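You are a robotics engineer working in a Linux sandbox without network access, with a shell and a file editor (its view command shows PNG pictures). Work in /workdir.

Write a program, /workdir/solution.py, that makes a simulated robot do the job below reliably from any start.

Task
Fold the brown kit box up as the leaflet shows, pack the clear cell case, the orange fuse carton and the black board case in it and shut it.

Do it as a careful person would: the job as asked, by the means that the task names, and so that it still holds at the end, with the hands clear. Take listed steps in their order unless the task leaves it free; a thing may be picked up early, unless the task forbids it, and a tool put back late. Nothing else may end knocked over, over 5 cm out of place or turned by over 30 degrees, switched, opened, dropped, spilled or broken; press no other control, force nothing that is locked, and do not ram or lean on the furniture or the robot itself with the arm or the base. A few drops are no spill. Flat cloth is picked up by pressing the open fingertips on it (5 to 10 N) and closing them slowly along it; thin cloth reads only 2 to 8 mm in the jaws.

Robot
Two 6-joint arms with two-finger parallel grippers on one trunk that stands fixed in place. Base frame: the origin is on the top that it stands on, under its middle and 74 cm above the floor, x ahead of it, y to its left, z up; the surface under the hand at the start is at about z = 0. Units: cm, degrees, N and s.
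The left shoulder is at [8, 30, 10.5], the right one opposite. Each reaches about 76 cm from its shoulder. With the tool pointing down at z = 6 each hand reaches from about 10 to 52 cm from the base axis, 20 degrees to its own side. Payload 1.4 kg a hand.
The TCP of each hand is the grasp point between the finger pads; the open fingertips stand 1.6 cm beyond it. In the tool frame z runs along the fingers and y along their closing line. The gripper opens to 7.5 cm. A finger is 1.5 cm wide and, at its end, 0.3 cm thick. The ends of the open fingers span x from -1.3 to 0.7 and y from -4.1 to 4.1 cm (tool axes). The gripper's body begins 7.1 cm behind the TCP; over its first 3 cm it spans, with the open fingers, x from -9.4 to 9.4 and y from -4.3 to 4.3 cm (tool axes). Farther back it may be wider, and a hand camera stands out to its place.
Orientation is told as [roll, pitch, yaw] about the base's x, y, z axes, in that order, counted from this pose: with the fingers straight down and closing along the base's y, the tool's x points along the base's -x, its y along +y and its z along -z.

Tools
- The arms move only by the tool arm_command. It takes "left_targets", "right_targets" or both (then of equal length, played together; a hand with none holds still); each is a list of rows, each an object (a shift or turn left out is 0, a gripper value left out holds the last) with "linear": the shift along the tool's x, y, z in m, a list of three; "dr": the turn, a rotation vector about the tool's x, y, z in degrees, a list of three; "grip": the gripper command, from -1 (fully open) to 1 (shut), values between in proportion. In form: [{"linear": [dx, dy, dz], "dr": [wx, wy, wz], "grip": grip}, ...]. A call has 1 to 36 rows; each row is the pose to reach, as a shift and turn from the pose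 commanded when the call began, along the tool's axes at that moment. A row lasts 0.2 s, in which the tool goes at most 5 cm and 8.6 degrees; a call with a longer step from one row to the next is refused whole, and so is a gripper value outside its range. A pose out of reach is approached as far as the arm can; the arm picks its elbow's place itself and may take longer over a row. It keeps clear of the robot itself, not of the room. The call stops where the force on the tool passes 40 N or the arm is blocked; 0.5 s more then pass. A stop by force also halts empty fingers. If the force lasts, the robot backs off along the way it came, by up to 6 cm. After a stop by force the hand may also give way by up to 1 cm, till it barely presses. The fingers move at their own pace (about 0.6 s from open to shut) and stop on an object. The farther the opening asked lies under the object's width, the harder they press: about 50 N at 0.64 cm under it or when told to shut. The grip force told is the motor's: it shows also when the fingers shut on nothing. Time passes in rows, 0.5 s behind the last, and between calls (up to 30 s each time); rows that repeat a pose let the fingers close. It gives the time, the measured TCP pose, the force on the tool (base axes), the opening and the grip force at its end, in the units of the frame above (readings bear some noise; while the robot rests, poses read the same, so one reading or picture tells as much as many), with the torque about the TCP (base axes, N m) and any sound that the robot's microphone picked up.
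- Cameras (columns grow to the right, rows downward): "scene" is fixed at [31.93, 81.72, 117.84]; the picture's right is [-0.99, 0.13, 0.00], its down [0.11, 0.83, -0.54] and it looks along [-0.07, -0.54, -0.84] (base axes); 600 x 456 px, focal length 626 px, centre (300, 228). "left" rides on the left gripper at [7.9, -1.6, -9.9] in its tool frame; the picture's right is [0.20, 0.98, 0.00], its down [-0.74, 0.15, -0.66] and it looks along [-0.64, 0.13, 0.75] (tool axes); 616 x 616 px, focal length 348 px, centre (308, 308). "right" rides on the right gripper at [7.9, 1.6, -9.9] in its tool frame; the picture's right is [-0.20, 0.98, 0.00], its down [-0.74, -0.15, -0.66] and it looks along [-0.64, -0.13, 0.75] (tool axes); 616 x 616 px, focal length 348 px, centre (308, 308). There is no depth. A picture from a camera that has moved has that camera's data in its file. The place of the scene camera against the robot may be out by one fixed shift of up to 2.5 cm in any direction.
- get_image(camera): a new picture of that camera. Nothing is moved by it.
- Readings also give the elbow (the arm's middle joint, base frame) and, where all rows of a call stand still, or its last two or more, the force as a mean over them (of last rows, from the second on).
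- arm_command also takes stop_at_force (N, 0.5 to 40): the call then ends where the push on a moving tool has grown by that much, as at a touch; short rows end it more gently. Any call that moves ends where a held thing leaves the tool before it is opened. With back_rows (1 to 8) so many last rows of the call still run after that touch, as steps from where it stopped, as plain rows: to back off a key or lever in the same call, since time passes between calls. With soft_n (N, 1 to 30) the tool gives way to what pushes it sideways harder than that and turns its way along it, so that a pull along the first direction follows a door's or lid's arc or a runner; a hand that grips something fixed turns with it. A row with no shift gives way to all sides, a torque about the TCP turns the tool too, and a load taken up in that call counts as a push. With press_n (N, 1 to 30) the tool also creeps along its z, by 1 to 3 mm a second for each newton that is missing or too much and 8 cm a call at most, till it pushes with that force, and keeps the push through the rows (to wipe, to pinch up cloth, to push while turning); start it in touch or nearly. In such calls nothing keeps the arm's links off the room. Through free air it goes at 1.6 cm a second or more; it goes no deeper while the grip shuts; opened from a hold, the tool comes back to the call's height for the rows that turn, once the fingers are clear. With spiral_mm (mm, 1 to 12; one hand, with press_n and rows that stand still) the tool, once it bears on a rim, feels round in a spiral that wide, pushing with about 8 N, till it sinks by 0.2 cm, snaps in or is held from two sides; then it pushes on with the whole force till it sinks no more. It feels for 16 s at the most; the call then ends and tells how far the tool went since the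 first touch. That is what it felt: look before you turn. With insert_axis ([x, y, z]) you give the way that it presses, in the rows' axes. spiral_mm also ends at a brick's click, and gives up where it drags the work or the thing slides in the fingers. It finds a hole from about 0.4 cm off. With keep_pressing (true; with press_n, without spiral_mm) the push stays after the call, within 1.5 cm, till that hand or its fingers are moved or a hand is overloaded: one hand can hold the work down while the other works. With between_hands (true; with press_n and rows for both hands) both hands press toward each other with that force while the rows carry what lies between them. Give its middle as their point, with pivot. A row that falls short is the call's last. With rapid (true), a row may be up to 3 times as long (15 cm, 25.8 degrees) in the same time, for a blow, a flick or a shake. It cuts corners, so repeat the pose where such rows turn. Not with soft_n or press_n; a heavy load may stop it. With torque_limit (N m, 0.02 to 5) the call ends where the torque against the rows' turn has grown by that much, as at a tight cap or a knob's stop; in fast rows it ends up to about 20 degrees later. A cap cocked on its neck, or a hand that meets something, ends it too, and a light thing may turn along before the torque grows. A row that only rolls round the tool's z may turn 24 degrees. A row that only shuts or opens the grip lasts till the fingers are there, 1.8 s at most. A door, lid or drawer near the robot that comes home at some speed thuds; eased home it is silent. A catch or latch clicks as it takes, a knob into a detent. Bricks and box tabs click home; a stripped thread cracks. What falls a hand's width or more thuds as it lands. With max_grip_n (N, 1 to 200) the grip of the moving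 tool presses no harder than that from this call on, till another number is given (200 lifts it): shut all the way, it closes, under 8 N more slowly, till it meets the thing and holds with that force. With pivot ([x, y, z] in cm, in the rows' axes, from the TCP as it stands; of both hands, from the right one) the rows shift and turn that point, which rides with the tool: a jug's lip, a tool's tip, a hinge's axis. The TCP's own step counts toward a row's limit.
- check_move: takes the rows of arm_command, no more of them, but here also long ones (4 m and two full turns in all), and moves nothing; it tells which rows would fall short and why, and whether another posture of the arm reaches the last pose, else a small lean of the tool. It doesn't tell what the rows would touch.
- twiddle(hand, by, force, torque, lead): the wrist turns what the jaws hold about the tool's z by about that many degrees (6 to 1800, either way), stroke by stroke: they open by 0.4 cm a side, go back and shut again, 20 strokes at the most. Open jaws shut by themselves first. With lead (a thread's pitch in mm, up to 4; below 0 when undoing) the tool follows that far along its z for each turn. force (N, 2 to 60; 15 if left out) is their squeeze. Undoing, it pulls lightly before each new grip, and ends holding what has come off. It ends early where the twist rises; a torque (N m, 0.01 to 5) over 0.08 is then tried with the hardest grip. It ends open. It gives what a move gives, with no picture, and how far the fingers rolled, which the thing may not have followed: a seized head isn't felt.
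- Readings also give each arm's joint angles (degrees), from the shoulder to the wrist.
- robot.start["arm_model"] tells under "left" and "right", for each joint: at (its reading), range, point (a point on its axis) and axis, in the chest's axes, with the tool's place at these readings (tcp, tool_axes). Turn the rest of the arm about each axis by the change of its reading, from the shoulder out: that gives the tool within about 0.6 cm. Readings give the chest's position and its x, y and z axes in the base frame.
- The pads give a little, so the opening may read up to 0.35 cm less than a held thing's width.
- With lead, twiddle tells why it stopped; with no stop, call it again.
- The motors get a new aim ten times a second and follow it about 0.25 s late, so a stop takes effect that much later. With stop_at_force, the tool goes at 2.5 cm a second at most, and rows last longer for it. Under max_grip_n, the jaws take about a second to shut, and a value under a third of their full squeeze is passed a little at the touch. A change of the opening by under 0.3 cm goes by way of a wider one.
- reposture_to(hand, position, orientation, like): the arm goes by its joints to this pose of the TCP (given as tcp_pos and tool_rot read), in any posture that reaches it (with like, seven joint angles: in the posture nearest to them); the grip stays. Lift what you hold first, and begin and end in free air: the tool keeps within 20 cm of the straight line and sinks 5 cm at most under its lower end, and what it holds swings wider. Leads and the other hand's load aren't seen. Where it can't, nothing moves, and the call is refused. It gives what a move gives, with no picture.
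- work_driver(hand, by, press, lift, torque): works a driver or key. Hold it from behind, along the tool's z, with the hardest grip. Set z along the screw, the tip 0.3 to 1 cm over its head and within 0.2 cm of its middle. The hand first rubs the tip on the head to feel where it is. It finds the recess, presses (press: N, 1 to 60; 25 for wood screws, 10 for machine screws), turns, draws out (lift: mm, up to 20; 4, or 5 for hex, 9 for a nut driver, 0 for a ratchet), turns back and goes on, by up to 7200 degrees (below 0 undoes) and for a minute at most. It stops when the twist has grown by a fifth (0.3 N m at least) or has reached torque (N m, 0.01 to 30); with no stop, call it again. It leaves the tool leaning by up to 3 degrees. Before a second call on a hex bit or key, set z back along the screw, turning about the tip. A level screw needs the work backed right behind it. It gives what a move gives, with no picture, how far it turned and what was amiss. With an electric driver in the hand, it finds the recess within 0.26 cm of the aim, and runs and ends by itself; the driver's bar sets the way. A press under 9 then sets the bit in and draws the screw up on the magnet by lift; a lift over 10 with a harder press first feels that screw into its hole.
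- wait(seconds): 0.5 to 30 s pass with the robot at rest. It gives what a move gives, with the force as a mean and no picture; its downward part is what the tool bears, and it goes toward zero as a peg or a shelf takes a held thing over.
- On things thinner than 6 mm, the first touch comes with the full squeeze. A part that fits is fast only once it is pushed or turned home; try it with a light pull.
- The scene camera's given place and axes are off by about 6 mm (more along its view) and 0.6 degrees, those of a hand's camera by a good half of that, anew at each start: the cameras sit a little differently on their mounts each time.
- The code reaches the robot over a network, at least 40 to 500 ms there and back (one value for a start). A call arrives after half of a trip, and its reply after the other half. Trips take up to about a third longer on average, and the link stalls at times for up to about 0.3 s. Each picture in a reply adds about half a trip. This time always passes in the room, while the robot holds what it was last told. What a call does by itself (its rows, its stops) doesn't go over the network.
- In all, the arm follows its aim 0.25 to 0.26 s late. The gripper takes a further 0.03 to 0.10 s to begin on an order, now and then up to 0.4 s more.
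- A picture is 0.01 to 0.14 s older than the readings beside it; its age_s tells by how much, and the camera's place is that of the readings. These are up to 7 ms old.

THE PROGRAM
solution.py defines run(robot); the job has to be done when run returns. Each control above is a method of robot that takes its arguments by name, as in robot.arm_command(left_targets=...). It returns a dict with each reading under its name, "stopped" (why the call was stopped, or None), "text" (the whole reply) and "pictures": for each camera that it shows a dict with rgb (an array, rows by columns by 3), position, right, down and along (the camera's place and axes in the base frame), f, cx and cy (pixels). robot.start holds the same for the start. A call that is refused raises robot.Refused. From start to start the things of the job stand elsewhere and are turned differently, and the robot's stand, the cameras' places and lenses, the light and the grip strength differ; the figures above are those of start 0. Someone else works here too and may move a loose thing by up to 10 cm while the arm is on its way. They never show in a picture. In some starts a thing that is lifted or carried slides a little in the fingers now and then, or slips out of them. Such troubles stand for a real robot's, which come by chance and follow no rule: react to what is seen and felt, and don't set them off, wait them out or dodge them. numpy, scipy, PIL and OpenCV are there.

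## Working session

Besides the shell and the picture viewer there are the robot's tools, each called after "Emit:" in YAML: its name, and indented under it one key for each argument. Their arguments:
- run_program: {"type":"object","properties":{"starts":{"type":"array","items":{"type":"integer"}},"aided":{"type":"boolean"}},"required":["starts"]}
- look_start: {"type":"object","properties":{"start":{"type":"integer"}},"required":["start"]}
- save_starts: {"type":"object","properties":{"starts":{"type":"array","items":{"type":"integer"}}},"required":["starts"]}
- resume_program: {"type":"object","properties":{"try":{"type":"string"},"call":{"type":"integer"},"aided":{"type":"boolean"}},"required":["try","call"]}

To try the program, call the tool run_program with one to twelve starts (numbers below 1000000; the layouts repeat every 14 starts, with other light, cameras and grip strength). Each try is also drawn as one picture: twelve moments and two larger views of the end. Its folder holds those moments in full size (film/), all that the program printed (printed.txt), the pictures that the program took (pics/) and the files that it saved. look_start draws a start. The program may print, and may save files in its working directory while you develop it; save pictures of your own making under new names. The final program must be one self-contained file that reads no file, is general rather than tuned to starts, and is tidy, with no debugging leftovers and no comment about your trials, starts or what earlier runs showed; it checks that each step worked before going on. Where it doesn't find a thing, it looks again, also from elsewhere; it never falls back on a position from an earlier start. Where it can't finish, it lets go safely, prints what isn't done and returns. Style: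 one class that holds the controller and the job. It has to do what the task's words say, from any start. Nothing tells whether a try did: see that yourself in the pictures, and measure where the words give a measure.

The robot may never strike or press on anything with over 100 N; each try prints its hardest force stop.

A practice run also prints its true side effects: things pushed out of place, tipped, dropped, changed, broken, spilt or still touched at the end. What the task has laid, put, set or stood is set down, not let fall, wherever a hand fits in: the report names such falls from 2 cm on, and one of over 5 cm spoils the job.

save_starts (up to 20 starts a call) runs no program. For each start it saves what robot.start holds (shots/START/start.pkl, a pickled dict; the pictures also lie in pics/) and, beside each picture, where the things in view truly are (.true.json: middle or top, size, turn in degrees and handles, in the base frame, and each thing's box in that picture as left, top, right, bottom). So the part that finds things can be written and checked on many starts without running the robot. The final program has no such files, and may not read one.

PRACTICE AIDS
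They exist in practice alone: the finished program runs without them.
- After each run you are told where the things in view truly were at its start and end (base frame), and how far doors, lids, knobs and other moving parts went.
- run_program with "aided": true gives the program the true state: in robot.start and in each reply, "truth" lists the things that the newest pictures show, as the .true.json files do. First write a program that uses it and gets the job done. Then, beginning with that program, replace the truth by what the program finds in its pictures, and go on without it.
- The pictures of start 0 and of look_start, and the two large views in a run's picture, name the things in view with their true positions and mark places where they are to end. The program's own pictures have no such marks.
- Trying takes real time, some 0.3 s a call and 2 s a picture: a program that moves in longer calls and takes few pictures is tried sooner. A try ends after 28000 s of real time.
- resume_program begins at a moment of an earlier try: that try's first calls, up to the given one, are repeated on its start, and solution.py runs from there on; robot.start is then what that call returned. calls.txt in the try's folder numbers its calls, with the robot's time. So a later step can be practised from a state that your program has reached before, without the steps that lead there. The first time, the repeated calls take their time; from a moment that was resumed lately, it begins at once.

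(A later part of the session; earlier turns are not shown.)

```bash
cd /workdir; cat src/20_plans.py src/40_shift.py
```

```text
    # ------------------------------------------------------------ choosing hands and postures
    def hold_rooms(self, hand, pose, hold):
        """The usable ways of a hold, the room that each leaves, and the arm's balls at it."""
        R, t = frame_of(pose)
        rows = hold.ways._replace(tip=hold.ways.tip @ R.T + t, axes=R @ hold.ways.axes, force=hold.ways.force @ R.T)
        q, reach = joint_angles(hand, rows.tip - rows.axes @ TIP, rows.axes)
        usable = np.flatnonzero((within_limits(q) > 0) & (reach > 0))
        rows = chosen(rows, usable)
        room, arm = self.rate(hand, rows, self.obstacles('box'))
        good = np.flatnonzero(room > -.5)
        usable, room, arm, rows = usable[good], room[good], arm[:, good], chosen(rows, good)
        room = np.minimum(room, self.rate(hand, rows._replace(tip=rows.tip + HOVER, force=0 * rows.force))[0])
        if len(hold.card):
            room = np.minimum(room, gaps(arm[0, :, 1:-4], BALLS[1:-4, 4], hold.card @ R.T + t, np.full(len(hold.card), -.4)))
        return usable, room, arm

    def best_plan(self, pose, options):
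        """Of some options, the plan with most room at a pose of the box."""
        R, t = frame_of(pose)
        rated, things = [], self.obstacles('box')
        for option in options:
            room, arm = self.rate(option.hand, stacked(placed(sum(option.stages.values(), []), pose)), things)
            rated.append((min(room.min(), 2 + room.min() / 50), option, arm))
        best, known = NO_PLAN, {}
        for room, (hand, stages, holds_), arm in sorted(rated, key=lambda r: -r[0])[:10]:
            if room <= best.room + .1:
                break
            card, ways = holds_[0].card @ R.T + t, []
            if len(card):
                room = min(room, gaps(arm[0, :, 1:WRIST + 3], BALLS[1:WRIST + 3, 4], card, np.zeros(len(card))).min())
            names = np.repeat(list(stages), [len(stage) for stage in stages.values()])
            for hold in holds_:
                if (id(hold), hand) not in known:
                    known[id(hold), hand] = self.hold_rooms(OTHER[hand], pose, hold)
                usable, held, holder = known[id(hold), hand]
                good = np.flatnonzero(held > best.room)
                if room <= best.room or not len(good):
                    break
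                busy = arm[:, np.isin(names, hold.stages or names)][:, ::-2]
                radii = np.tile(BALLS[2:, 4], busy.shape[1])
                apart = np.min([gaps(holder[k, good, 2:], BALLS[2:, 4], busy[k, :, 2:].reshape(-1, 3), radii) for k in (0, 1)], 0)
                scores = np.minimum(np.minimum(held[good], apart - 1), 2) - 1.5 * (1 + hold.ways.axes[usable[good], 2, 2])
                room = min(room, scores.max())
                ways.append(chosen(hold.ways, usable[good[scores.argmax()]]))
            if room > best.room and len(ways) == len(holds_):
                best = Plan(room, hand, stages, ways)
        return best

    def reach_room(self, option, poses):
        """The room that some of an option's ways leave at each pose of the box; -9 where there is next to none."""
        hand, ways = option.hand, sum(option.stages.values(), [])
        room, alive = np.full(len(poses), 9.), np.arange(len(poses))
        keys = [ways[k] for k in np.unique(np.linspace(0, len(ways) - 1, 9).round().astype(int))]
        for way in keys[::4]:
            if len(alive):
                rows = riding(way, poses[alive])
                q, reach = joint_angles(hand, rows.tip - rows.axes @ TIP, rows.axes)
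                alive = alive[(within_limits(q - self.errors[hand][:6]) > 0) & (reach > 0)]
        for way in keys[::2] + keys[1::2]:
            if len(alive):
                room[alive] = np.minimum(room[alive], self.rate(hand, riding(way, poses[alive]))[0])
                alive = alive[room[alive] > .3]
        return np.where(np.isin(np.arange(len(poses)), alive), room, -9)

    def mirrored(self, step):
        """A step's name as it is on this table."""
        return ' '.join(OTHER.get(word, word) for word in step.split()) if self.mirror < 0 else step

    def is_flat(self):
        """Whether the box has no side yet by which it could be turned."""
        return max(self.folds[hand + ' side'] for hand in HANDS) < 55

    def stations(self, step):
        """Poses to which the box might be brought for a step, the present one first, and how unwelcome each is."""
        now, flip = self.pose, vec(1, self.mirror, self.mirror)
        if self.is_flat():
            usual = (BENCH + now[2] * Z * self.mirror)[None] * flip
            poses = list(product(np.arange(13., 40, 1.5), np.arange(-36., 37, 1.5), [now[2]]))
        else:
            usual = np.array(STATIONS[self.mirrored(step)]) * flip
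            near = np.array(list(product(range(-2, 3), repeat=3))) * vec(1.5, 1.5, 7.5)
            poses = np.vstack([*(usual[:, None] + near), list(product(range(14, 39, 2), range(-36, 37, 3), range(-180, 180, 15)))])
        poses = np.vstack([now, poses])
        costs = distance(poses[:, None], usual).min(1) / (30 if self.is_flat() else 15) + distance(poses, now) / 100
        costs[0] -= .35
        return poses, costs

    def station(self, step, options, plan_at):
        """The worth of the best pose of the box for one of a step's options, and that pose (or None)."""
        poses, costs = self.stations(step)
        card, things = box_points((0, 0, 0), self.folds)[::2], self.obstacles('box') * vec(1, 1, 0)
        best = (-9., None)
        for part in np.split(np.argsort(costs), (70, 300, 1000, 3000)):
            if not len(part) or best[0] > 1.2 - costs[part[0]]:
                break
            part = part[(self.table_room(card, poses[part], things, OVERHANG) > 1.2) | (part == 0)]
            rooms = np.array([self.reach_room(option, poses[part]) for option in options])
            hopes = np.minimum(rooms.max(0), 1.5) - costs[part]
            for _ in range(12):
                if not len(part) or hopes.max() < best[0] + .1:
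                    break
                k = hopes.argmax()
                room = plan_at(poses[part[k]], [options[i] for i in np.flatnonzero(rooms[:, k] > 0)]).room
                if room > .3 and min(room, 1.5) - costs[part[k]] > best[0]:
                    best = min(room, 1.5) - costs[part[k]], poses[part[k]]
                apart = distance(poses[part], poses[part[k]]) / 5
                hopes -= np.where(apart == 0, 9, np.clip(1.5 - room, .1, 1) * np.maximum(1.5 - apart, 0))
        return best

    def bring(self, step, options, plan_at):
        """Brings the box to where there is room for a step, and gives the plan for it there."""
        for attempt in range(4):
            pose = self.station(step, options, plan_at)[1]
            if pose is None:
                break
            self.shift_box(pose, 2.2 - .4 * attempt)
            plan = plan_at(self.pose, options)
            if plan.room > .3 - .15 * attempt:
                return plan
        raise Trouble('the arms have no room')

    def options(self, step):
        """The ways in which a step may be done, each with the ways of holding the box meanwhile."""
        def hold(ways, *changes, stages=None):
            card = np.vstack([box_points((0, 0, 0), {**self.folds, **change}) for change in changes or [{step: 0}]])
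            return Hold(ways, card[card[:, 2] > 1.5], stages)

        side, found = SIDE.get(step.split()[0]), []
        rising = [{'back': angle, 'lid': 0} for angle in (50, 90)]
        if step.endswith('side'):
            push = -side * Y
            for spot in (-3, 0, 3):
                hinge = PANELS[step].hinge + spot * X
                held = hold(holds([hinge + span * push for span in (10.5, 13.5, 16.5)], 27, -5 * push))
                found += [({**prise_ways(hinge, push, 3.88, 16, f), **crease_ways(hinge, push, 3.88, 152, f)}, [held]) for f in (1, -1)]
        elif step.endswith('ear'):
            end = -1 if 'front' in step else 1
            held = hold(holds([(-end * 2, -side * 4), (-end * 2, side * 3), (-9, 0), (13, 4), (13, -4), (19, 0)], 12))
            found = [(ear_ways(side, end, lean, toward, heel), [held])
                     for lean, toward in ((12, 10), (16, 10), (20, -25), (20, 45), (26, 10), (28, -35), (28, 55))
                     for heel in ((65, 85), (35, 85), (0, 85), (-45, 90), (65, 130))]
        elif step == 'front':
            held = hold(holds([(2, -3), (2, 3), (3.5, 0)], 20, -2 * X))
            for f in (1, -1):
                stages = {**chain_ways(vec(-6.4, .6 * f, .15), X, 8.15, f, (14, 32, 50, 70, 90)), **roll_ways(.6 * f, f)}
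                found.append((dict(list(stages.items())[list(stages).index('behind') * (self.folds['rim'] > 25):]), [held]))
        elif step.endswith(('wing', 'flap')):
            angle, newtons, spots, spans = (152, 4.5, (-1.2, 1.2), (6, 8.5, 11)) if side else (106, 6., (-3, 0, 3), (5, 6.5))
            push = -PANELS[step].outward
            for spot in spots:
                hinge = PANELS[step].hinge + spot * np.cross(push, Z)
                held = hold(holds([hinge + span * push for span in spans], 25, -3 * push), {'back': 0, 'lid': 0, step: 0})
                found += [(ramp_ways(hinge, push, 3.04, angle, newtons, roll, sway), [held])
                          for roll in (-90, 0, 90) for sway in (-18, 0, 18)]
        elif step == 'back':
            held = hold(holds([(-1.5, -4), (-1.5, 4), (1, -4), (1, 4)], 16), *rising, {'back': 90, 'lid': 12})
            found = [(back_ways(3 * s, roll * s, sway * s), [held]) for s in (1, -1) for roll in (-90, 0) for sway in (20, 34)]
        elif step == 'shut':
            angle = np.clip(self.folds['back'] + self.folds['lid'] - 10, 47, 90)
            for size, slot, *_ in list(ITEMS.values())[::2]:
                y = -4.5 * np.sign(slot)
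                held = hold(holds([(-2.5, 1.2 * slot)], 12, height=size[2] + CARD), *rising, {'back': 90, 'lid': 41},
                            stages=['behind', 'draw'])
                backed = hold(stoppers(y), {'back': 90, 'lid': 64}, stages=['fold', 'tuck'])
                found += [(shut_ways(y, f, sway, start, angle), [held, backed])
                          for f, sway, start in product((1, -1), (-30, -15, 0, 15, 30), (12, 0, -20))]
        return [Option(hand, *option) for option in found if option[0] for hand in HANDS]

    def tip_options(self, end, angle):
        """The ways of tipping the box by a side over its front or back crease, each with the card that is lifted."""
        card, tilts = box_points((0, 0, 0), self.folds), [tipped(end, a) for a in np.linspace(0, angle, 6)]
        lifted, found = [card[card[:, 0] * end < 6.4] @ T.T + shift for T, shift in tilts], []
        for side, closing, lean in product((1, -1), (1, -1), (0, 12, 24, 36)):
            grip = side_grip(side, 0, closing, -end * lean)
            grip = side_grip(side, end * (4.7 - (finger_end(2.4) @ grip.axes[0] * end).max()), closing, -end * lean)
            held = [Way(T @ grip.tip + shift, T @ grip.axes, 0., -3 * Z * (k > 0)) for k, (T, shift) in enumerate(tilts)]
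            found += [Option(hand, {'down': [eased(grip, 4.5 * Z), grip], 'tip': held}, lifted) for hand in HANDS]
        return found

    def tip_plan(self, pose, options):
        """The best of these at a pose of the box; in place of holds it has the points that the other arm must keep off."""
        R, t = frame_of(pose)
        best = NO_PLAN
        for hand, stages, lifted in options:
            room, arm = self.rate(hand, stacked(placed(stages['down'] + stages['tip'], pose)), self.obstacles('box'))
            if room.min() > best.room:
                swept = [points @ R.T + t for points in lifted]
                room = min(room.min(), 2, *(gaps(middle[1:FINGERS], BALLS[1:FINGERS, 4], points, np.zeros(len(points)))
                                            for middle, points in zip(arm[0, 3:], swept[1:])))
                room -= .15 * (4.7 - abs(stages['down'][1].tip[0]))
                if room > best.room:
                    best = Plan(room, hand, stages, np.vstack(swept + list(arm[0])))
        return best

    # ------------------------------------------------------------ moving the box about
    def table_room(self, shape, poses, points, overhang=0.):
        """Least gap, at each pose, between a thing's points and the trunk, the arms' bases, fixed things, the edge and points."""
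        world = shape @ inverse(about(Z, poses[:, 2])) + (poses * vec(1, 1, 0))[:, None]
        gap = np.minimum(np.hypot(world[..., 0], world[..., 1]) - 5.5, self.ground_room(world, overhang))
        bases = np.hypot(world[..., 0] - 6, np.maximum(np.abs(np.abs(world[..., 1]) - 30) - 6, 0)) - 4.5
        gap = np.where(shape[:, 2] > .8, np.minimum(gap, bases), gap).min(1)
        if len(points):
            gap = np.minimum(gap, gaps(world, np.zeros(len(shape)), points, np.zeros(len(points))) - .7)
        return gap

    def box_route(self, goal):
        """Poses that take the box to a goal with as much room as can be had on a short way."""
        shape, start = box_points((0, 0, 0), self.folds)[::2], self.pose
        things = self.obstacles('box') * vec(1, 1, 0)
        ends = self.table_room(shape, np.array([start, goal]), things, OVERHANG)
        turn, best = wrap(goal[2] - start[2]), (-np.inf, None)
        for attempt in range(300):
            end = vec(goal[0], goal[1], start[2] + turn - (360 * np.sign(turn) if abs(turn) > 130 and attempt % 2 else 0))
            stops = [start + (end - start) * k + self.random.normal(size=3) * vec(6, 6, 0 if self.is_flat() else 15)
                     for k in np.sort(self.random.random(0 if attempt < 2 else 1 + attempt % 3 // 2))]
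            poses = glide([start, *stops, end], 5)
            gone = np.arange(len(poses))
            needed = np.minimum(2, np.minimum(ends[0] + .2 * gone, ends[1] + .2 * gone[::-1]) - .3)
            score = 25 * min((self.table_room(shape, poses[::2], things, OVERHANG) - needed[::2]).min(), 0) - len(poses)
            if score > best[0]:
                best = score, poses
            if attempt in (1, 80) and best[0] == -len(best[1]):
                break
        return best[1]

    def box_grips(self):
        """Ways to take hold of the box: a standing side between the jaws, or else two fingertips on the flat card."""
        if self.is_flat():
            return [Way(vec(x, 0, CARD), about(heading(a), lean) @ tool_axes(-Z, heading(a)), OPEN, -9 * Z)
                    for x in (4.5, -2, 12) for a in range(0, 360, 45) for lean in (0, 20, -20)]
        return [Way(vec(0, 9.3 * SIDE[hand], 1.7), about(Y, lean) @ tool_axes(-Z, closing * Y), 2.6 if self.packed else 3.5)
                for hand in HANDS if self.folds[hand + ' side'] >= 55 for closing in (1, -1) for lean in (0, 20, -20, 35, -35)]

    def shift_box(self, goal, within):
        """Slides the box over the table to a pose, taking hold as often as it needs."""
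        for attempt in range(10):
            if self.is_flat():
                goal = vec(goal[0], goal[1], self.pose[2])
            if distance(self.pose, goal) < within + .1 * attempt:
                return
            poses, things, best = self.box_route(goal), self.obstacles('box'), (0, None)
            card = box_points((0, 0, 0), self.folds)
            for hand, grip in product(HANDS, self.box_grips()):
                room, arm = self.rate(hand, riding(grip, poses), things)
                room[0] = min(room[0], self.rate(hand, riding(eased(grip, 5 * Z), poses[:1]))[0][0])
                count = np.argmin(np.r_[room, 0] > .7)
                if count > 1:
                    tall = card[card[:, 2] > 4.6] @ about(Z, poses[0, 2]).T + poses[0] * vec(1, 1, 0)
                    clear = gaps(arm[0, 0, WRIST:], BALLS[WRIST:, 4], tall, np.zeros(len(tall))) if len(tall) else 3
                    score = count + min(room[:count].min(), clear, 3) / 2 - 8 * (1 + grip.axes[2, 2]) - .3 * abs(grip.tip[0] - 4.5) + 4
                    if score > best[0] and clear > 0:
                        best = score, (hand, grip, poses[:count])
            if best[1] is None:
                raise Trouble('no hand can move the box')
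            self.slide(*best[1])
        raise Trouble('the box does not get to its place')

    def slide(self, hand, grip, poses):
        """Leads the box along some poses by one grip."""
        pinch, above = not grip.force.any(), eased(grip, 5 * Z)
        held = grip._replace(width=0.) if pinch else grip
        self.park(OTHER[hand])
        self.travel(hand, placed([above], self.pose)[0])
        self.confirm_box(hand)
        self.work({hand: [above, eased(grip, Z)]}, 1.5)
        self.work({hand: [eased(grip), held, held]}, .4, max_grip_n=30)
        poses, lead = poses + np.linspace(1, 0, len(poses))[:, None] * wrap(self.pose - poses[0]), np.zeros(3)
        for part in [poses[k:k + 4] for k in range(1, len(poses), 4)] + [poses[-1:]]:
            self.move({hand: [placed([held], pose + lead)[0] for pose in part]}, 1.5)
            self.pose = pose_held(self.here(hand), grip)
            lead = np.clip(lead + .8 * wrap(part[-1] - self.pose), -vec(4, 4, 12), vec(4, 4, 12))
        self.work({hand: [eased(held), eased(grip), eased(grip), above]})
        self.loosen(vec(.8, .8, 3) if pinch else LOOSE)
        if not any([self.see_box(self.snap(camera)) for camera in ((hand,) if pinch else ('scene', hand))]):
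            self.find_box()

    # ------------------------------------------------------------ carrying the things
    def item_grips(self, name):
        size = ITEMS[name].size
        return [Way(Z * max(.9, size[2] - 1.6), about(Y, lean) @ tool_axes(-Z, closing * Y), size[1] + 1)
                for closing in (1, -1) for lean in (-26, -13, 0, 13, 26)]

    def carry_choices(self, name, goal, tall):
        """Room, hand, grip and end pose for taking a thing to a goal, the best first."""
        start, grips = self.items[name], self.item_grips(name)

        def rooms(pose, width):
            ways = [eased(grip, height * Z)._replace(width=max(width, grip.width)) for height in (0, 5.5) for grip in grips]
            return np.array([self.rate(hand, stacked(placed(ways, pose)), tall)[0].reshape(2, -1).min(0) for hand in HANDS])

        at_start, choices = rooms(start, self.opening(name)), []
        for turn in wrap(goal[2] - start[2]) + vec(0, 180, -180):
            end = vec(goal[0], goal[1], start[2] + turn)
            room = np.minimum(np.minimum(at_start, rooms(end, 0)), 2)
            choices += [(room[h, k] - 6 * (1 + grips[k].axes[2, 2]) - abs(turn) / 300, room[h, k], HANDS[h], grips[k], end)
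                        for h, k in np.argwhere(room > .3)]
        return [choice[1:] for choice in sorted(choices, key=lambda choice: -choice[0])]

    def carry_plan(self, name, goal):
        """The hand, the grip, and the poses and heights on the way that take a thing to a goal, or None."""
        start, points = self.items[name], self.obstacles(name)
        tall, shape = points[points[:, 2] > 4.6], item_points(name, (0, 0, 0)) + 4 * Z
        choices = self.carry_choices(name, goal, tall)
        for attempt in range(120 * bool(choices)):
            room, hand, grip, end = choices[attempt % min(len(choices), 6)]
            stops = round_the_base(hand, start, end) + self.random.normal(size=3) * (attempt // 6) * vec(.5, .5, 1.5)
            poses = glide([start, *stops, end], 0, 2, 8)
            heights = np.interp(self.table_room(shape * vec(1, 1, 0), poses, points * vec(1, 1, 0), 9), (3, 7), (5, 2))
            rows, ends = riding(grip, poses), self.table_room(shape, poses[[0, -1]], tall)
            if self.table_room(shape, poses, tall).min() > min(.8, ends.min() - .2) and \
                    self.rate(hand, rows._replace(tip=rows.tip + heights[:, None] * Z), tall)[0].min() > min(.5, room - .2):
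                return hand, grip, poses, heights
        return None

    def in_box(self, pose):
        """A pose in the box frame."""
        R, t = frame_of(self.pose)
        return R.T @ (pose * vec(1, 1, 0) - t) + wrap(2 * (pose[2] - self.pose[2])) / 2 * Z

    def lies_in_box(self, name):
        return (np.abs(self.in_box(self.items[name])[:2]) < (6.4, 9.15)).all()

    def opening(self, name):
        """How wide the jaws may open round a thing where it lies."""
        return ITEMS[name].size[1] + 1.2 if self.lies_in_box(name) else OPEN

    def confirm_item(self, name, hand):
        """Corrects a thing's place from where a hand is, and tells by how much."""
        before = self.items[name]
        share, pose = self.see_item(name, self.snap(hand), CARD * self.lies_in_box(name))
        if share < .35:
            del self.items[name]
            raise Trouble(f'the {name} is not where it was')
        self.items[name] = vec(pose[0], pose[1], before[2] + wrap(2 * (pose[2] - before[2])) / 2)
        return distance(self.items[name], before)

    def holds_item(self, name, hand):
        return abs(self.readings[hand + '_gripper_width'] + .15 - ITEMS[name].size[1]) < .7

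    def carry(self, name, goal, into_box=False):
        """Picks a thing up, sets it down at a goal (one in the box frame, if it is to go into the box) and looks at it there."""
        def at(pose, height, width):
            return placed([grip._replace(tip=grip.tip + height * Z, width=width)], pose)[0]

        def goal_now():
            R, t = frame_of(self.pose)
            return R @ goal + t + self.pose[2] * Z if into_box else goal

        def set_down(pose, floor, width):
            self.move({hand: [at(pose, floor + 1, 0)] * 2})
            self.move({hand: [at(pose, floor, 0)]}, .3)
            self.move({hand: [at(pose, floor, width)] * 2 + [at(pose, 5.5, width)]})
            self.items[name] = pose

        for _ in range(4):
            plan = self.carry_plan(name, goal_now())
            if plan is None:
                raise Trouble(f'no hand can carry the {name}')
            hand, grip, poses, heights = plan
            self.calibrate(hand)
            self.park(OTHER[hand])
            width = self.opening(name)
            self.travel(hand, at(self.items[name], 5.5, width))
            if self.confirm_item(name, hand) < 3:
                break
        poses[0], planned = self.items.pop(name), goal_now()
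        self.move({hand: [at(poses[0], height, width) for height in (5, 1, .4, 0)]})
        self.move({hand: [at(poses[0], 0, 0)] * 2}, max_grip_n=25)
        if not self.holds_item(name, hand):
            raise Trouble(f'the jaws have not got the {name}')
        ways = [at(pose, height, 0) for pose, height in zip(poses, heights)]
        self.move({hand: ways}, 2.5)
        if not self.holds_item(name, hand):
            raise Trouble(f'the {name} has slipped from the jaws')
        if into_box and (self.see_box(self.snap(hand)) is False or distance(goal_now(), planned) > 2.5):
            self.move({hand: ways[::-1]}, 2.5)
            set_down(poses[0], 0, width)
            raise Trouble('the box is not where it was')
        end = goal_now()
        end[2] = poses[-1, 2] + wrap(2 * (end[2] - poses[-1, 2])) / 2
        self.move({hand: [at(end, heights[-1], 0)]})
        set_down(end, CARD * into_box, ITEMS[name].size[1] + (.8 if into_box else 3))
        self.move({hand: [at(end, 5.5, OPEN)] * 2})
        self.confirm_item(name, hand)

    def in_the_way(self, name):
        return name not in self.items or np.linalg.norm((self.items[name] - BENCH * vec(1, self.mirror, 0))[:2]) < BENCH_RADIUS

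    def parking(self, name):
        """A place out of the box's way to which a thing can be carried, or None."""
        spots = GROUND[::2, ::2].reshape(-1, 3)
        taken = np.vstack([self.obstacles(name), box_points(self.pose, self.folds)[::3]]) * vec(1, 1, 0)
        room = self.table_room(Z[None], spots, taken)
        away = np.linalg.norm(spots - BENCH * vec(1, self.mirror, 0), axis=1) - BENCH_RADIUS
        from_base = spots - vec(6, 0, 0) - 30 * np.sign(spots[:, 1:2]) * Y
        radius = np.linalg.norm(from_base, axis=1)
        scores = np.minimum(away, 12) + np.minimum(room, 11) + 6 * (spots[:, 1] * self.mirror > 0) - np.abs(radius - 32) / 4
        scores[(away < 3) | (room < 7) | (radius < 17) | (radius > 48)] = -np.inf
        for _ in range(25):
            k = scores.argmax()
            if np.isinf(scores[k]):
                break
            goal = spots[k] + np.degrees(np.arctan2(from_base[k, 1], from_base[k, 0])) * Z
            if self.carry_plan(name, goal):
                return goal
            scores[np.linalg.norm(spots - spots[k], axis=1) < 5] = -np.inf
        return None
```

```bash
cd /workdir; cat src/30_eyes.py src/35_views.py
```

```text
    # ------------------------------------------------------------ looking
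    def eye(self, view, state=None):
        """The true place of a picture's camera."""
        state = self.state if state is None else state
        errors, shake = state[SLOTS[view.camera]], state[SLOTS['shake']]
        origin, axes = view.mount.origin + errors[-3:], spin(errors[-6:-3]) @ view.mount.axes
        if view.camera in HANDS:
            tcp, R = self.tool(view.camera, view.q, errors)
            origin, axes = tcp + R @ origin, R @ axes
        return Eye(origin + shake[3:], spin(shake[:3]) @ axes, view.mount.lens)

    def eye_rates(self, view, eye):
        """How the camera turns and shifts with each value of the state."""
        rates = np.zeros((6, len(self.state)))
        rates[:, SLOTS['shake']] = np.eye(6)
        rates[:, SLOTS[view.camera]] = error_rates(view.camera, view.q, eye.origin) if view.camera in HANDS else np.eye(6)
        return rates

    def believe(self, state, doubt):
        """Takes over a corrected state."""
        self.state[:], self.doubt = state, doubt
        self.state[SLOTS['shake']] = self.doubt[SLOTS['shake']] = self.doubt[:, SLOTS['shake']] = 0
        self.doubt = loosened(self.doubt, SLOTS['shake'], UNSURE[SLOTS['shake']])
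        for hand, aim in self.aim.items():
            self.aim[hand] = self.way_at(hand, self.wanted[hand], aim.width)._replace(force=aim.force, finger=aim.finger)

    def snap(self, camera, picture=None):
        """Takes a picture and sorts its pixels."""
        if picture is None:
            if camera in HANDS:
                self.pause(.5)
            picture = self.robot.get_image(camera=camera)['pictures'][camera]
        mount = Eye(vec(*picture['position']), np.array([picture[axis] for axis in ('right', 'down', 'along')]).T,
                    vec(picture['f'], picture['cx'] - .5, picture['cy'] - .5))
        view = View(camera, None, None, mount, colours_of(np.asarray(picture['rgb'])), None)
        if camera in HANDS:
            q = self.read_angles(camera)
            tcp, R = (field[5] for field in links(camera, q))
            view = view._replace(q=q, width=self.readings[camera + '_gripper_width'],
                                 mount=Eye(R.T @ (mount.origin - tcp), R.T @ mount.axes, mount.lens))
            self.last_views[camera] = view
            if view.width > 3 and self.readings[camera + '_gripper_force'] < 3:
                self.see_fingertips(view)
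        shown = self.robot_in(view) == 0
        tints = self.tints.setdefault(camera, [])
        tints.append(table_colour(view.colours[shown]))
        tint, count = tints[-1]
        if count < 20000:
            tint = max(tints, key=lambda known: known[1])[0]
        colours = view.colours - tint.astype(np.float32)
        return view._replace(colours=colours, sorts=sorts_of(colours) * shown)

    def on_tool(self, view):
        errors = self.errors[view.camera]
        return view.mount._replace(origin=view.mount.origin + errors[-3:], axes=spin(errors[-6:-3]) @ view.mount.axes)

    def see_fingertips(self, view):
        """Corrects a hand camera's place on its tool by where it sees the fingertips."""
        mount = self.on_tool(view)
        for finger in (1, -1):
            corner, pixel = fingertip(view, finger)
            if pixel is not None:
                shifts, rates = pixel_rates(mount, np.array([corner] * 2), np.eye(2)), np.zeros((2, len(self.state)))
                rates[:, SLOTS[view.camera]][:, -6:] = -np.c_[turn_rates(shifts, corner, mount.origin), shifts]
                miss = pixel - project(self.on_tool(view), corner)[0]
                if miss @ np.linalg.solve(rates @ self.doubt @ rates.T + 4 * np.eye(2), miss) < 12:
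                    change, doubt = corrected(self.doubt, rates, miss, np.full(2, 2.))
                    self.believe(self.state + change, doubt)

    def robot_in(self, view):
        """Marks the pixels that the robot may hide."""
        eye, image, spheres = self.eye(view), np.zeros(view.colours.shape[:2], np.uint8), [TRUNK]
        for hand in HANDS:
            q, width = (view.q, view.width) if hand == view.camera else (self.read_angles(hand), self.aim[hand].width)
            arm = np.c_[balls(hand, q + self.errors[hand][:6], width), BALLS[:, 4] * .9]
            spheres.append(arm[:6] if hand == view.camera else arm)
            if hand == view.camera:
                cover(image, self.on_tool(view), [PALM] + [(FINGER + width / 2 * Y) * vec(1, s, 1) for s in (1, -1)])
        spheres = np.vstack(spheres)
        for pixel, depth, radius in zip(*project(eye, spheres[:, :3]), spheres[:, 3]):
            if depth > 1.5 * radius:
                cv2.circle(image, tuple(map(int, pixel)), int(radius * eye.lens[0] / depth), 1, -1)
        return image

    # ------------------------------------------------------------ the box in a picture
    def outline_rates(self, view, eye, outline, pose, folds):
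        """How the points of an outline go outward with each value of the state."""
        shifts = pixel_rates(eye, outline.points, outline.normals)
        rates = -np.c_[turn_rates(shifts, outline.points, eye.origin), shifts] @ self.eye_rates(view, eye)
        rates[:, SLOTS['pose']] = np.c_[shifts[:, :2], turn_rates(shifts, outline.points, frame_of(pose)[1])[:, 2]]
        frames = panel_frames(pose, folds)
        for k, name in enumerate(CREASES):
            (R, t), panel = frames[name], PANELS[name]
            turns = turn_rates(shifts, outline.points, R @ panel.hinge + t) @ R @ np.cross(panel.outward, Z)
            rates[:, SLOTS['folds'].start + k] = turns * np.isin(outline.panels, CARRIED[name])
        return rates

    def fit_box(self, view, start, doubt):
        """Draws the box's outline on to the edges in a picture, and with it all else that is unsure."""
        change, after, reach = 0 * start, doubt, 70
        for _ in range(9):
            eye, box = self.eye(view, start + change), box_in(start + change)
            outline = outline_of(eye, view.sorts.shape, *box)
            if len(outline.points) < 8:
                return Fit(start, doubt, 0, 0)
            rates, noises = self.outline_rates(view, eye, outline, *box), blur_of(eye, outline)
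            limits = np.minimum(3 * np.sqrt(np.sum(rates @ doubt * rates, 1)), reach) + 2 * noises + 1
            offsets = edge_offsets(view, outline, int(limits.max())) - .2 - .04 * eye.lens[0] / outline.depths
            near = np.abs(offsets) < limits
            rates, noises, misses = rates[near], noises[near], offsets[near] + rates[near] @ change
            for _ in range(4):
                scale = np.maximum(noises, limits[near] / 6)
                spreads = scale * np.hypot(1, (misses - rates @ change) / scale / 1.5) * np.sqrt(1 + len(misses) / 25)
                change, after = corrected(doubt, rates, misses, spreads)
            if reach < 1:
                break
            reach = min(reach, limits.max()) * .55 - 1
        margin = outline.normals * (3 + .15 * eye.lens[0] / outline.depths)[:, None]
        inside, outside = (pick(view.sorts, outline.pixels + s * margin) for s in (-1, 1))
        return Fit(start + change, after, np.sum((inside == BROWN) & (outside == TABLE)),
                   np.sum((inside == outside) & np.isin(inside, (BROWN, TABLE))))

    def fit_guesses(self, view, pose, spread_, guesses):
        """The best fit near a pose, with the folds as they are believed to be or as in one of some guesses."""
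        fits = []
        for folds in ({}, *guesses):
            start = self.state.copy()
            start[SLOTS['pose']], start[fold_slots(folds)] = pose, list(folds.values())
            fit = self.fit_box(view, start, loosened(self.doubt, SLOTS['pose'], spread_))
            fits.append((fit.right - fit.wrong - 6 * bool(folds), fit))
        return max(fits, key=lambda rated: rated[0])[1]

    def accept(self, view, fit):
        self.believe(fit.state, fit.doubt)
        if view.camera == 'scene':
            self.doubt = loosened(self.doubt, SLOTS['pose'], vec(.3, .3, .6))

    def see_box(self, view, guesses=()):
        """Corrects the box by a picture. Tells whether it lies about where it was believed to; None if too little shows."""
        fit = self.fit_guesses(view, self.pose, vec(.05, .05, .1), guesses)
        if fit.wrong > .2 * fit.right + 3:
            moved = self.fit_guesses(view, self.pose, LOOSE, guesses)
            fit = moved if moved.right - moved.wrong > fit.right - fit.wrong + 15 else fit
        if fit.right >= 15 and fit.wrong < .5 * fit.right:
            self.accept(view, fit)
            return True
        return None if fit.wrong < 15 else False

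    def search_box(self, view, middle, spans, guesses=()):
        """Searches a picture for the box, with its card's middle within some spans round a pose; tells whether it was found."""
        points = box_points((0, 0, 0), self.folds)[::3]
        offset, image = points[:, 0].mean(), cv2.blur(evidence(view, BROWN), (5, 5))
        poses = matches([(self.eye(view), image)], points - offset * X, np.ones(len(points)), middle, spans, (1.5, 1.5, 7.5), 4)
        fit = max((self.fit_guesses(view, pose - offset * heading(pose[2]), LOOSE, guesses) for pose in poses),
                  key=lambda f: f.right - f.wrong)
        found = fit.right >= 40 and fit.wrong < .2 * fit.right
        if found:
            self.accept(view, fit)
        return found

    def discover_box(self, view, guesses=()):
        """The same in the whole picture."""
        brown = cv2.blur((self.on_ground(view) == BROWN).astype(np.float32), (22, 22)) * (GROUND[..., 0] < 48)
        return self.search_box(view, GROUND.reshape(-1, 3)[brown.argmax()], (10.5, 10.5, 180), guesses)

    def on_ground(self, view, solids=()):
        """The sorts of a picture's pixels, laid out on the table's plane, but for what some solids hide."""
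        eye = self.eye(view)
        pixels, depths = project(eye, GROUND)
        sorts = view.sorts * (1 - cover(np.zeros_like(view.sorts), eye, solids))
        return pick(sorts, pixels) * (depths > 4) * (np.linalg.norm(GROUND - eye.origin, axis=-1) < 2.8 * eye.origin[2])

    # ------------------------------------------------------------ the table and what stands on it
    def remember(self, view):
        """Keeps a picture for the map of the table, with the box's card counted as table."""
        near = cv2.dilate(cover(np.zeros_like(view.sorts), self.eye(view), slabs(self.pose, self.folds)), np.ones((21, 21)))
        self.views.append(view._replace(colours=None, sorts=np.where(near & (view.sorts == BROWN), TABLE, view.sorts)))

    def find_leaflet(self):
        """The pose of the leaflet's foot, or None."""
        points, weights = leaflet_marks()
        sights = [(self.eye(view), evidence(view, [PAPER, BROWN]) + (view.sorts == BROWN)) for view in self.views]

        def votes(pose):
            R, t = frame_of(pose)
            return np.clip(sum(pick(image, project(eye, points @ R.T + t)[0]) for eye, image in sights), -2, 2) * weights

        poses = matches(sights, points[::3], weights[::3], (46, 0, -90), (20, 40, 64), (2, 2.5, 8), 8)
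        pose = max((climb(lambda p: np.minimum(votes(p), 4 * votes(p)).sum(), pose, vec(1.5, 1.5, 4), 4) for pose in poses),
                   key=lambda found: found[0])[1]
        return pose if min(np.mean(votes(pose)[weights == s] > 0) for s in (1, -1)) > .35 else None

    def map_table(self):
        """Finds the table, the leaflet, the wall behind it and whatever else stands along that wall."""
        pose = self.find_leaflet()
        if pose is None:
            return False
        R, foot = frame_of(pose)
        solid = np.array(list(product((-.55, .55), (-.05, 1.05), (0, 1.05)))) * LEAFLET @ R.T + foot
        seen = np.array([self.on_ground(view, [solid]) for view in self.views])
        parts = ndimage.label(ndimage.binary_opening((seen == TABLE).any(0), iterations=2))[0]
        free = (parts > 0) & (np.bincount(parts.ravel())[parts] > 200) & ((GROUND - foot) @ R[:, 1] < LEAFLET[1] + 6)
        taken = (seen != HIDDEN).any(0) & ~free
        inside = cv2.fillConvexPoly(np.zeros(free.shape, np.uint8), cv2.convexHull(cv2.findNonZero(free.astype(np.uint8))), 1)
        self.table = ndimage.distance_transform_edt(inside) - ndimage.distance_transform_edt(1 - inside)
        edge = GROUND[free & (self.table < 3) & ndimage.binary_dilation(taken)]

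        def straight(yaw):
            return sum(np.sum(np.histogram(edge @ heading(a), np.arange(-120, 120, 1.5))[0] ** 2) for a in (yaw, yaw + 90))

        yaw = max(pose[2] + np.arange(-14, 15), key=straight)
        along, back = heading(yaw), heading(yaw + 90)
        depth = max(np.percentile((GROUND[free] - foot) @ back, 99.8), LEAFLET[1])
        self.blocks = [block(foot + R[:, 1] * LEAFLET[1] / 2, pose[2], LEAFLET, LEAFLET_SLOPE),
                       block(foot + back * (depth + 50), yaw, (300, 100, 100))]
        spots = np.arange(-60., 61)
        taken = np.mean([self.cell(taken, foot + spots[:, None] * along + d * back) for d in range(3, 11)], 0) > .6
        for run in ndimage.find_objects(ndimage.label(ndimage.binary_opening(taken, iterations=4))[0]):
            self.blocks.append(block(foot + spots[run].mean() * along + 8 * back, yaw, (np.ptp(spots[run]) + 2, 22, 13)))
        return True

    @staticmethod
    def cell(grid, points):
        """The values of a map of the table at some points."""
        return pick(grid, (points - GROUND[0, 0])[..., 1::-1])

    def ground_room(self, points, overhang=0.):
        """How far points are from the fixed things and from standing out too far over the table's edge."""
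        gap = self.cell(self.table + 99, points) - 99 + overhang
        for normals, offsets in self.blocks:
            gap = np.minimum(gap, (points @ normals.T - offsets).max(-1))
        return gap

    def see_item(self, name, view, floor=0.):
        """The pose of a thing in a picture and the share of it that shows there; a share of 0 where it doesn't."""
        item, eye, best = ITEMS[name], self.eye(view), (0., None)
        solid = np.array(list(product((-.5, .5), (-.5, .5), (0, 1)))) * item.seen + floor * Z
        weights, own = evidence(view, item.sort, .4), view.sorts == item.sort
        weights[(view.sorts == BROWN) & ndimage.binary_dilation(own, iterations=3)] = .4
        parts, count = ndimage.label(cv2.morphologyEx(own.astype(np.uint8), cv2.MORPH_CLOSE, np.ones((5, 5))))
        sizes = np.bincount(parts[own], minlength=count + 1)
        for part in np.argsort(-sizes)[:4]:
            if not part or sizes[part] < 25:
                continue
            middle = np.argwhere(parts == part).mean(0)[::-1]
            place = cast(eye, middle[None], solid[-1, 2])[0]
            scale = eye.lens[0] / project(eye, place)[1]
            if sizes[part] < 4 * scale ** 2 or self.ground_room(place * vec(1, 1, 0), -2) < -1:
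                continue
            low, high = np.maximum(middle - 8 * scale, 0).astype(int), (middle + 8 * scale).astype(int)
            window, near = np.s_[low[1]:high[1], low[0]:high[0]], eye._replace(lens=eye.lens - np.r_[0, low])

            def covered(pose):
                R, t = frame_of(pose)
                return cover(np.zeros(weights[window].shape, np.uint8), near, [solid @ R.T + t])

            def score(pose):
                return np.vdot(covered(pose), weights[window])

            start = max((vec(place[0], place[1], yaw) for yaw in range(0, 180, 15)), key=score)
            total, pose = climb(score, start, vec(.8, .8, 8), 5)
            R, t = frame_of(pose)
            area = cv2.contourArea(cv2.convexHull(project(eye, solid @ R.T + t)[0].astype(np.float32)))
            best = max(best, (total / area / item.share, pose), key=lambda b: b[0])
        return best

    # ------------------------------------------------------------ looking from chosen places
    def lookouts(self, hand, target, scatter):
        """Some views that a hand's camera could have of a point and round it, from free air."""
        last, count = self.last_views[hand], 3000
        azimuth, lean, roll, far = self.random.random((4, count))
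        axes = leaning(360 * azimuth, 70 * lean, 360 * roll)
        cameras = target + self.random.normal(size=(count, 3)) * vec(scatter, scatter, 0)
        cameras -= axes @ unit(vec(-.35, .08 * SIDE[hand], .93)) * (17 + 38 * far[:, None] ** 2)
        tips = cameras - axes @ (last.mount.origin - TIP)
        q, reach = self.angles(hand, tips, axes)
        q = q[(within_limits(q) > 4) & (q[:, 2] > 25) & (reach > 1) & (tips[:, 2] > 6)][:250]
        q = q[self.free_room(hand, q, OPEN, self.obstacles()) > 3]
        nearest = np.argsort(np.abs((q - self.wanted[hand]) * SWING).max(1))[:8]
        return [last._replace(q=angles, width=OPEN) for angles in np.vstack([q[nearest], q[:18]])]

    def look_from(self, view):
        self.travel(view.camera, self.way_at(view.camera, view.q, OPEN))
        return self.snap(view.camera)

    def doubt_left(self, view, interest):
        """How unsure some values would still be after a picture from a place."""
        eye = self.eye(view)
        outline = outline_of(eye, view.colours.shape[:2], self.pose, self.folds)
        outline = chosen(outline, (pick(self.robot_in(view), outline.pixels) == 0) & (self.ground_room(cast(eye, outline.pixels, 0)) > 1))
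        if len(outline.points) < 25:
            return np.inf
        rates, noises = self.outline_rates(view, eye, outline, self.pose, self.folds), blur_of(eye, outline)
        return np.sum(interest @ corrected(self.doubt, rates, 0 * noises, noises * np.sqrt(1 + len(noises) / 25))[1] * interest)

    def study(self, hand, interest, target, scatter, count, guesses=()):
        """Takes pictures of the box till some values are sure enough. Tells whether it was seen; None if it wasn't looked for."""
        seen = None
        for _ in range(count):
            doubt = np.sum(interest @ self.doubt * interest)
            if doubt < 1 and (seen or not guesses):
                break
            self.park(OTHER[hand])
            views = self.lookouts(hand, target, scatter)
            left = np.array([self.doubt_left(view, interest) for view in views] + [np.inf])
            if left.min() > (np.inf if guesses and not seen else .85 * doubt) or np.isinf(left.min()):
                break
            way_there = np.array([np.abs((view.q - self.wanted[hand]) * SWING).max() for view in views])
            view = self.look_from(views[np.argmin(np.log(np.maximum(left[:-1], .4)) + way_there / 400)])
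            seen = bool(self.see_box(view, guesses) or seen)
        return seen

    def calibrate(self, hand, count=6):
        """Looks at the box from several places, till it is known where the hand's fingertips truly go on it."""
        random, origin = np.random.default_rng(1), frame_of(self.pose)[1]
        azimuth, lean, roll = random.random((3, 300))
        tips = BENCH * vec(1, self.mirror, 0) + random.normal(size=(300, 3)) * vec(7, 9, 0) + Z
        q, reach = self.angles(hand, tips, leaning(360 * azimuth, 30 * lean, 360 * roll))
        interest = np.zeros((12, 3, len(self.state)))
        for rates, k in zip(interest, np.flatnonzero((within_limits(q) > 0) & (reach > 0))):
            rates[:, SLOTS[hand]][:, :21] = error_rates(hand, q[k], tips[k])[3:, :21]
            rates[:, SLOTS['pose']] = -np.c_[X, Y, np.radians(np.cross(Z, tips[k] - origin))]
        interest = interest.reshape(36, -1) / 6 / .14
        return self.study(hand, interest, box_points(self.pose, self.folds).mean(0), 6, count)

    def inspect(self, hand, guesses):
        """Finds out how some creases stand, of which the first guess is the likeliest."""
        self.expect(guesses[0], [14. if 'ear' in name and angle < 0 else 6. for name, angle in guesses[0].items()])
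        self.loosen(vec(.4, .4, 1.5))
        crease = next(iter(guesses[0]))
        R, t = panel_frames(self.pose, self.folds)[crease]
        names = [name for name in guesses[0] if name == crease or name.endswith(('side', 'lid'))]
        interest = np.eye(len(self.state))[fold_slots(names)] / np.array([[5. if 'ear' in name else 2.2] for name in names])
        if not self.study(hand, interest, R @ PANELS[crease].outline.mean(0) + t, 4, 2, guesses[1:]):
            self.find_box(guesses[1:])

    def confirm_box(self, hand):
        """Makes sure, from where a hand is, that the box has not been moved."""
        before = self.pose
        if self.see_box(self.snap(hand)) is False or distance(self.pose, before) > 2.5:
            raise Trouble('the box is not where it was')

    def nearer_hand(self, point):
        return 'left' if point[1] > 0 else 'right'

    def views_round(self):
        """Pictures of the table: the scene camera's with the arms out of the way, then the hands' toward several sides."""
        self.park_both()
        yield self.snap('scene')
        for hand in HANDS[::self.mirror]:
            for turn in (0, 35, -35):
                q = vec(turn, -25, 85, 84, 90, 0)
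                if self.free_room(hand, q[None], OPEN, self.obstacles())[0] > 2:
                    yield self.look_from(self.last_views[hand]._replace(q=q))
            yield self.snap('scene')
            self.park(hand)

    def find_box(self, guesses=()):
        """Searches for the box, first near where it was."""
        for view in self.views_round():
            middle = box_points(self.pose, self.folds).mean(0) * vec(1, 1, 0) + self.pose[2] * Z
            if self.search_box(view, middle, (12, 12, 45), guesses) or self.discover_box(view, guesses):
                return
        raise Trouble('the box is nowhere to be seen')

    def note_items(self, views):
        """Takes the things' places from the pictures that show them best."""
        for name in ITEMS:
            share, pose = max((self.see_item(name, view) for view in views), key=lambda seen: seen[0])
            if share > .25 and name not in self.packed:
                self.items[name] = pose

    def find_item(self, name):
        """Searches for a thing with the scene camera, and then with the hands wherever that could not see the table."""
        self.park_both()
        view, places = self.snap('scene'), GROUND[::2, ::2].reshape(-1, 3)
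        places = places[(self.ground_room(places) > 2) & (np.hypot(places[:, 0] - 6, np.abs(places[:, 1]) - 30) < 56)]
        for _ in range(14):
            share, pose = self.see_item(name, view)
            if share > .3:
                self.items[name] = pose
                return
            bare = ndimage.binary_opening(~np.isin(self.on_ground(view, slabs(self.pose, self.folds)), (TABLE, )), iterations=2)
            places = places[self.cell(bare, places)]
            if not len(places):
                break
            target = places[self.random.integers(len(places))]
            hand = self.nearer_hand(target)
            self.park(OTHER[hand])
            views = self.lookouts(hand, target, 2)
            if views:
                view = self.look_from(max(views, key=lambda v: pick(1 - self.robot_in(v), project(self.eye(v), places)[0]).sum()))
        raise Trouble(f'the {name} is nowhere to be seen')

    def survey(self):
        """Finds the box, the table with what stands on it and the things to pack, and gets to know the nearer arm."""
        first = {camera: self.snap(camera, picture) for camera, picture in self.readings['pictures'].items()}
        found = self.discover_box(first['scene'])
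        self.remember(first['scene'])
        self.map_table()
        for view in self.views_round():
            found = (found and self.see_box(view)) or self.discover_box(view)
            self.remember(view)
            if found and self.map_table():
                break
        if not found:
            raise Trouble('the box is nowhere to be seen')
        hand = self.nearer_hand(self.pose)
        self.mirror = SIDE[hand]
        self.note_items(self.views)
        self.calibrate(hand)
        self.map_table()
        self.note_items(self.views)
        for name in ITEMS:
            if name not in self.items:
                self.find_item(name)
```

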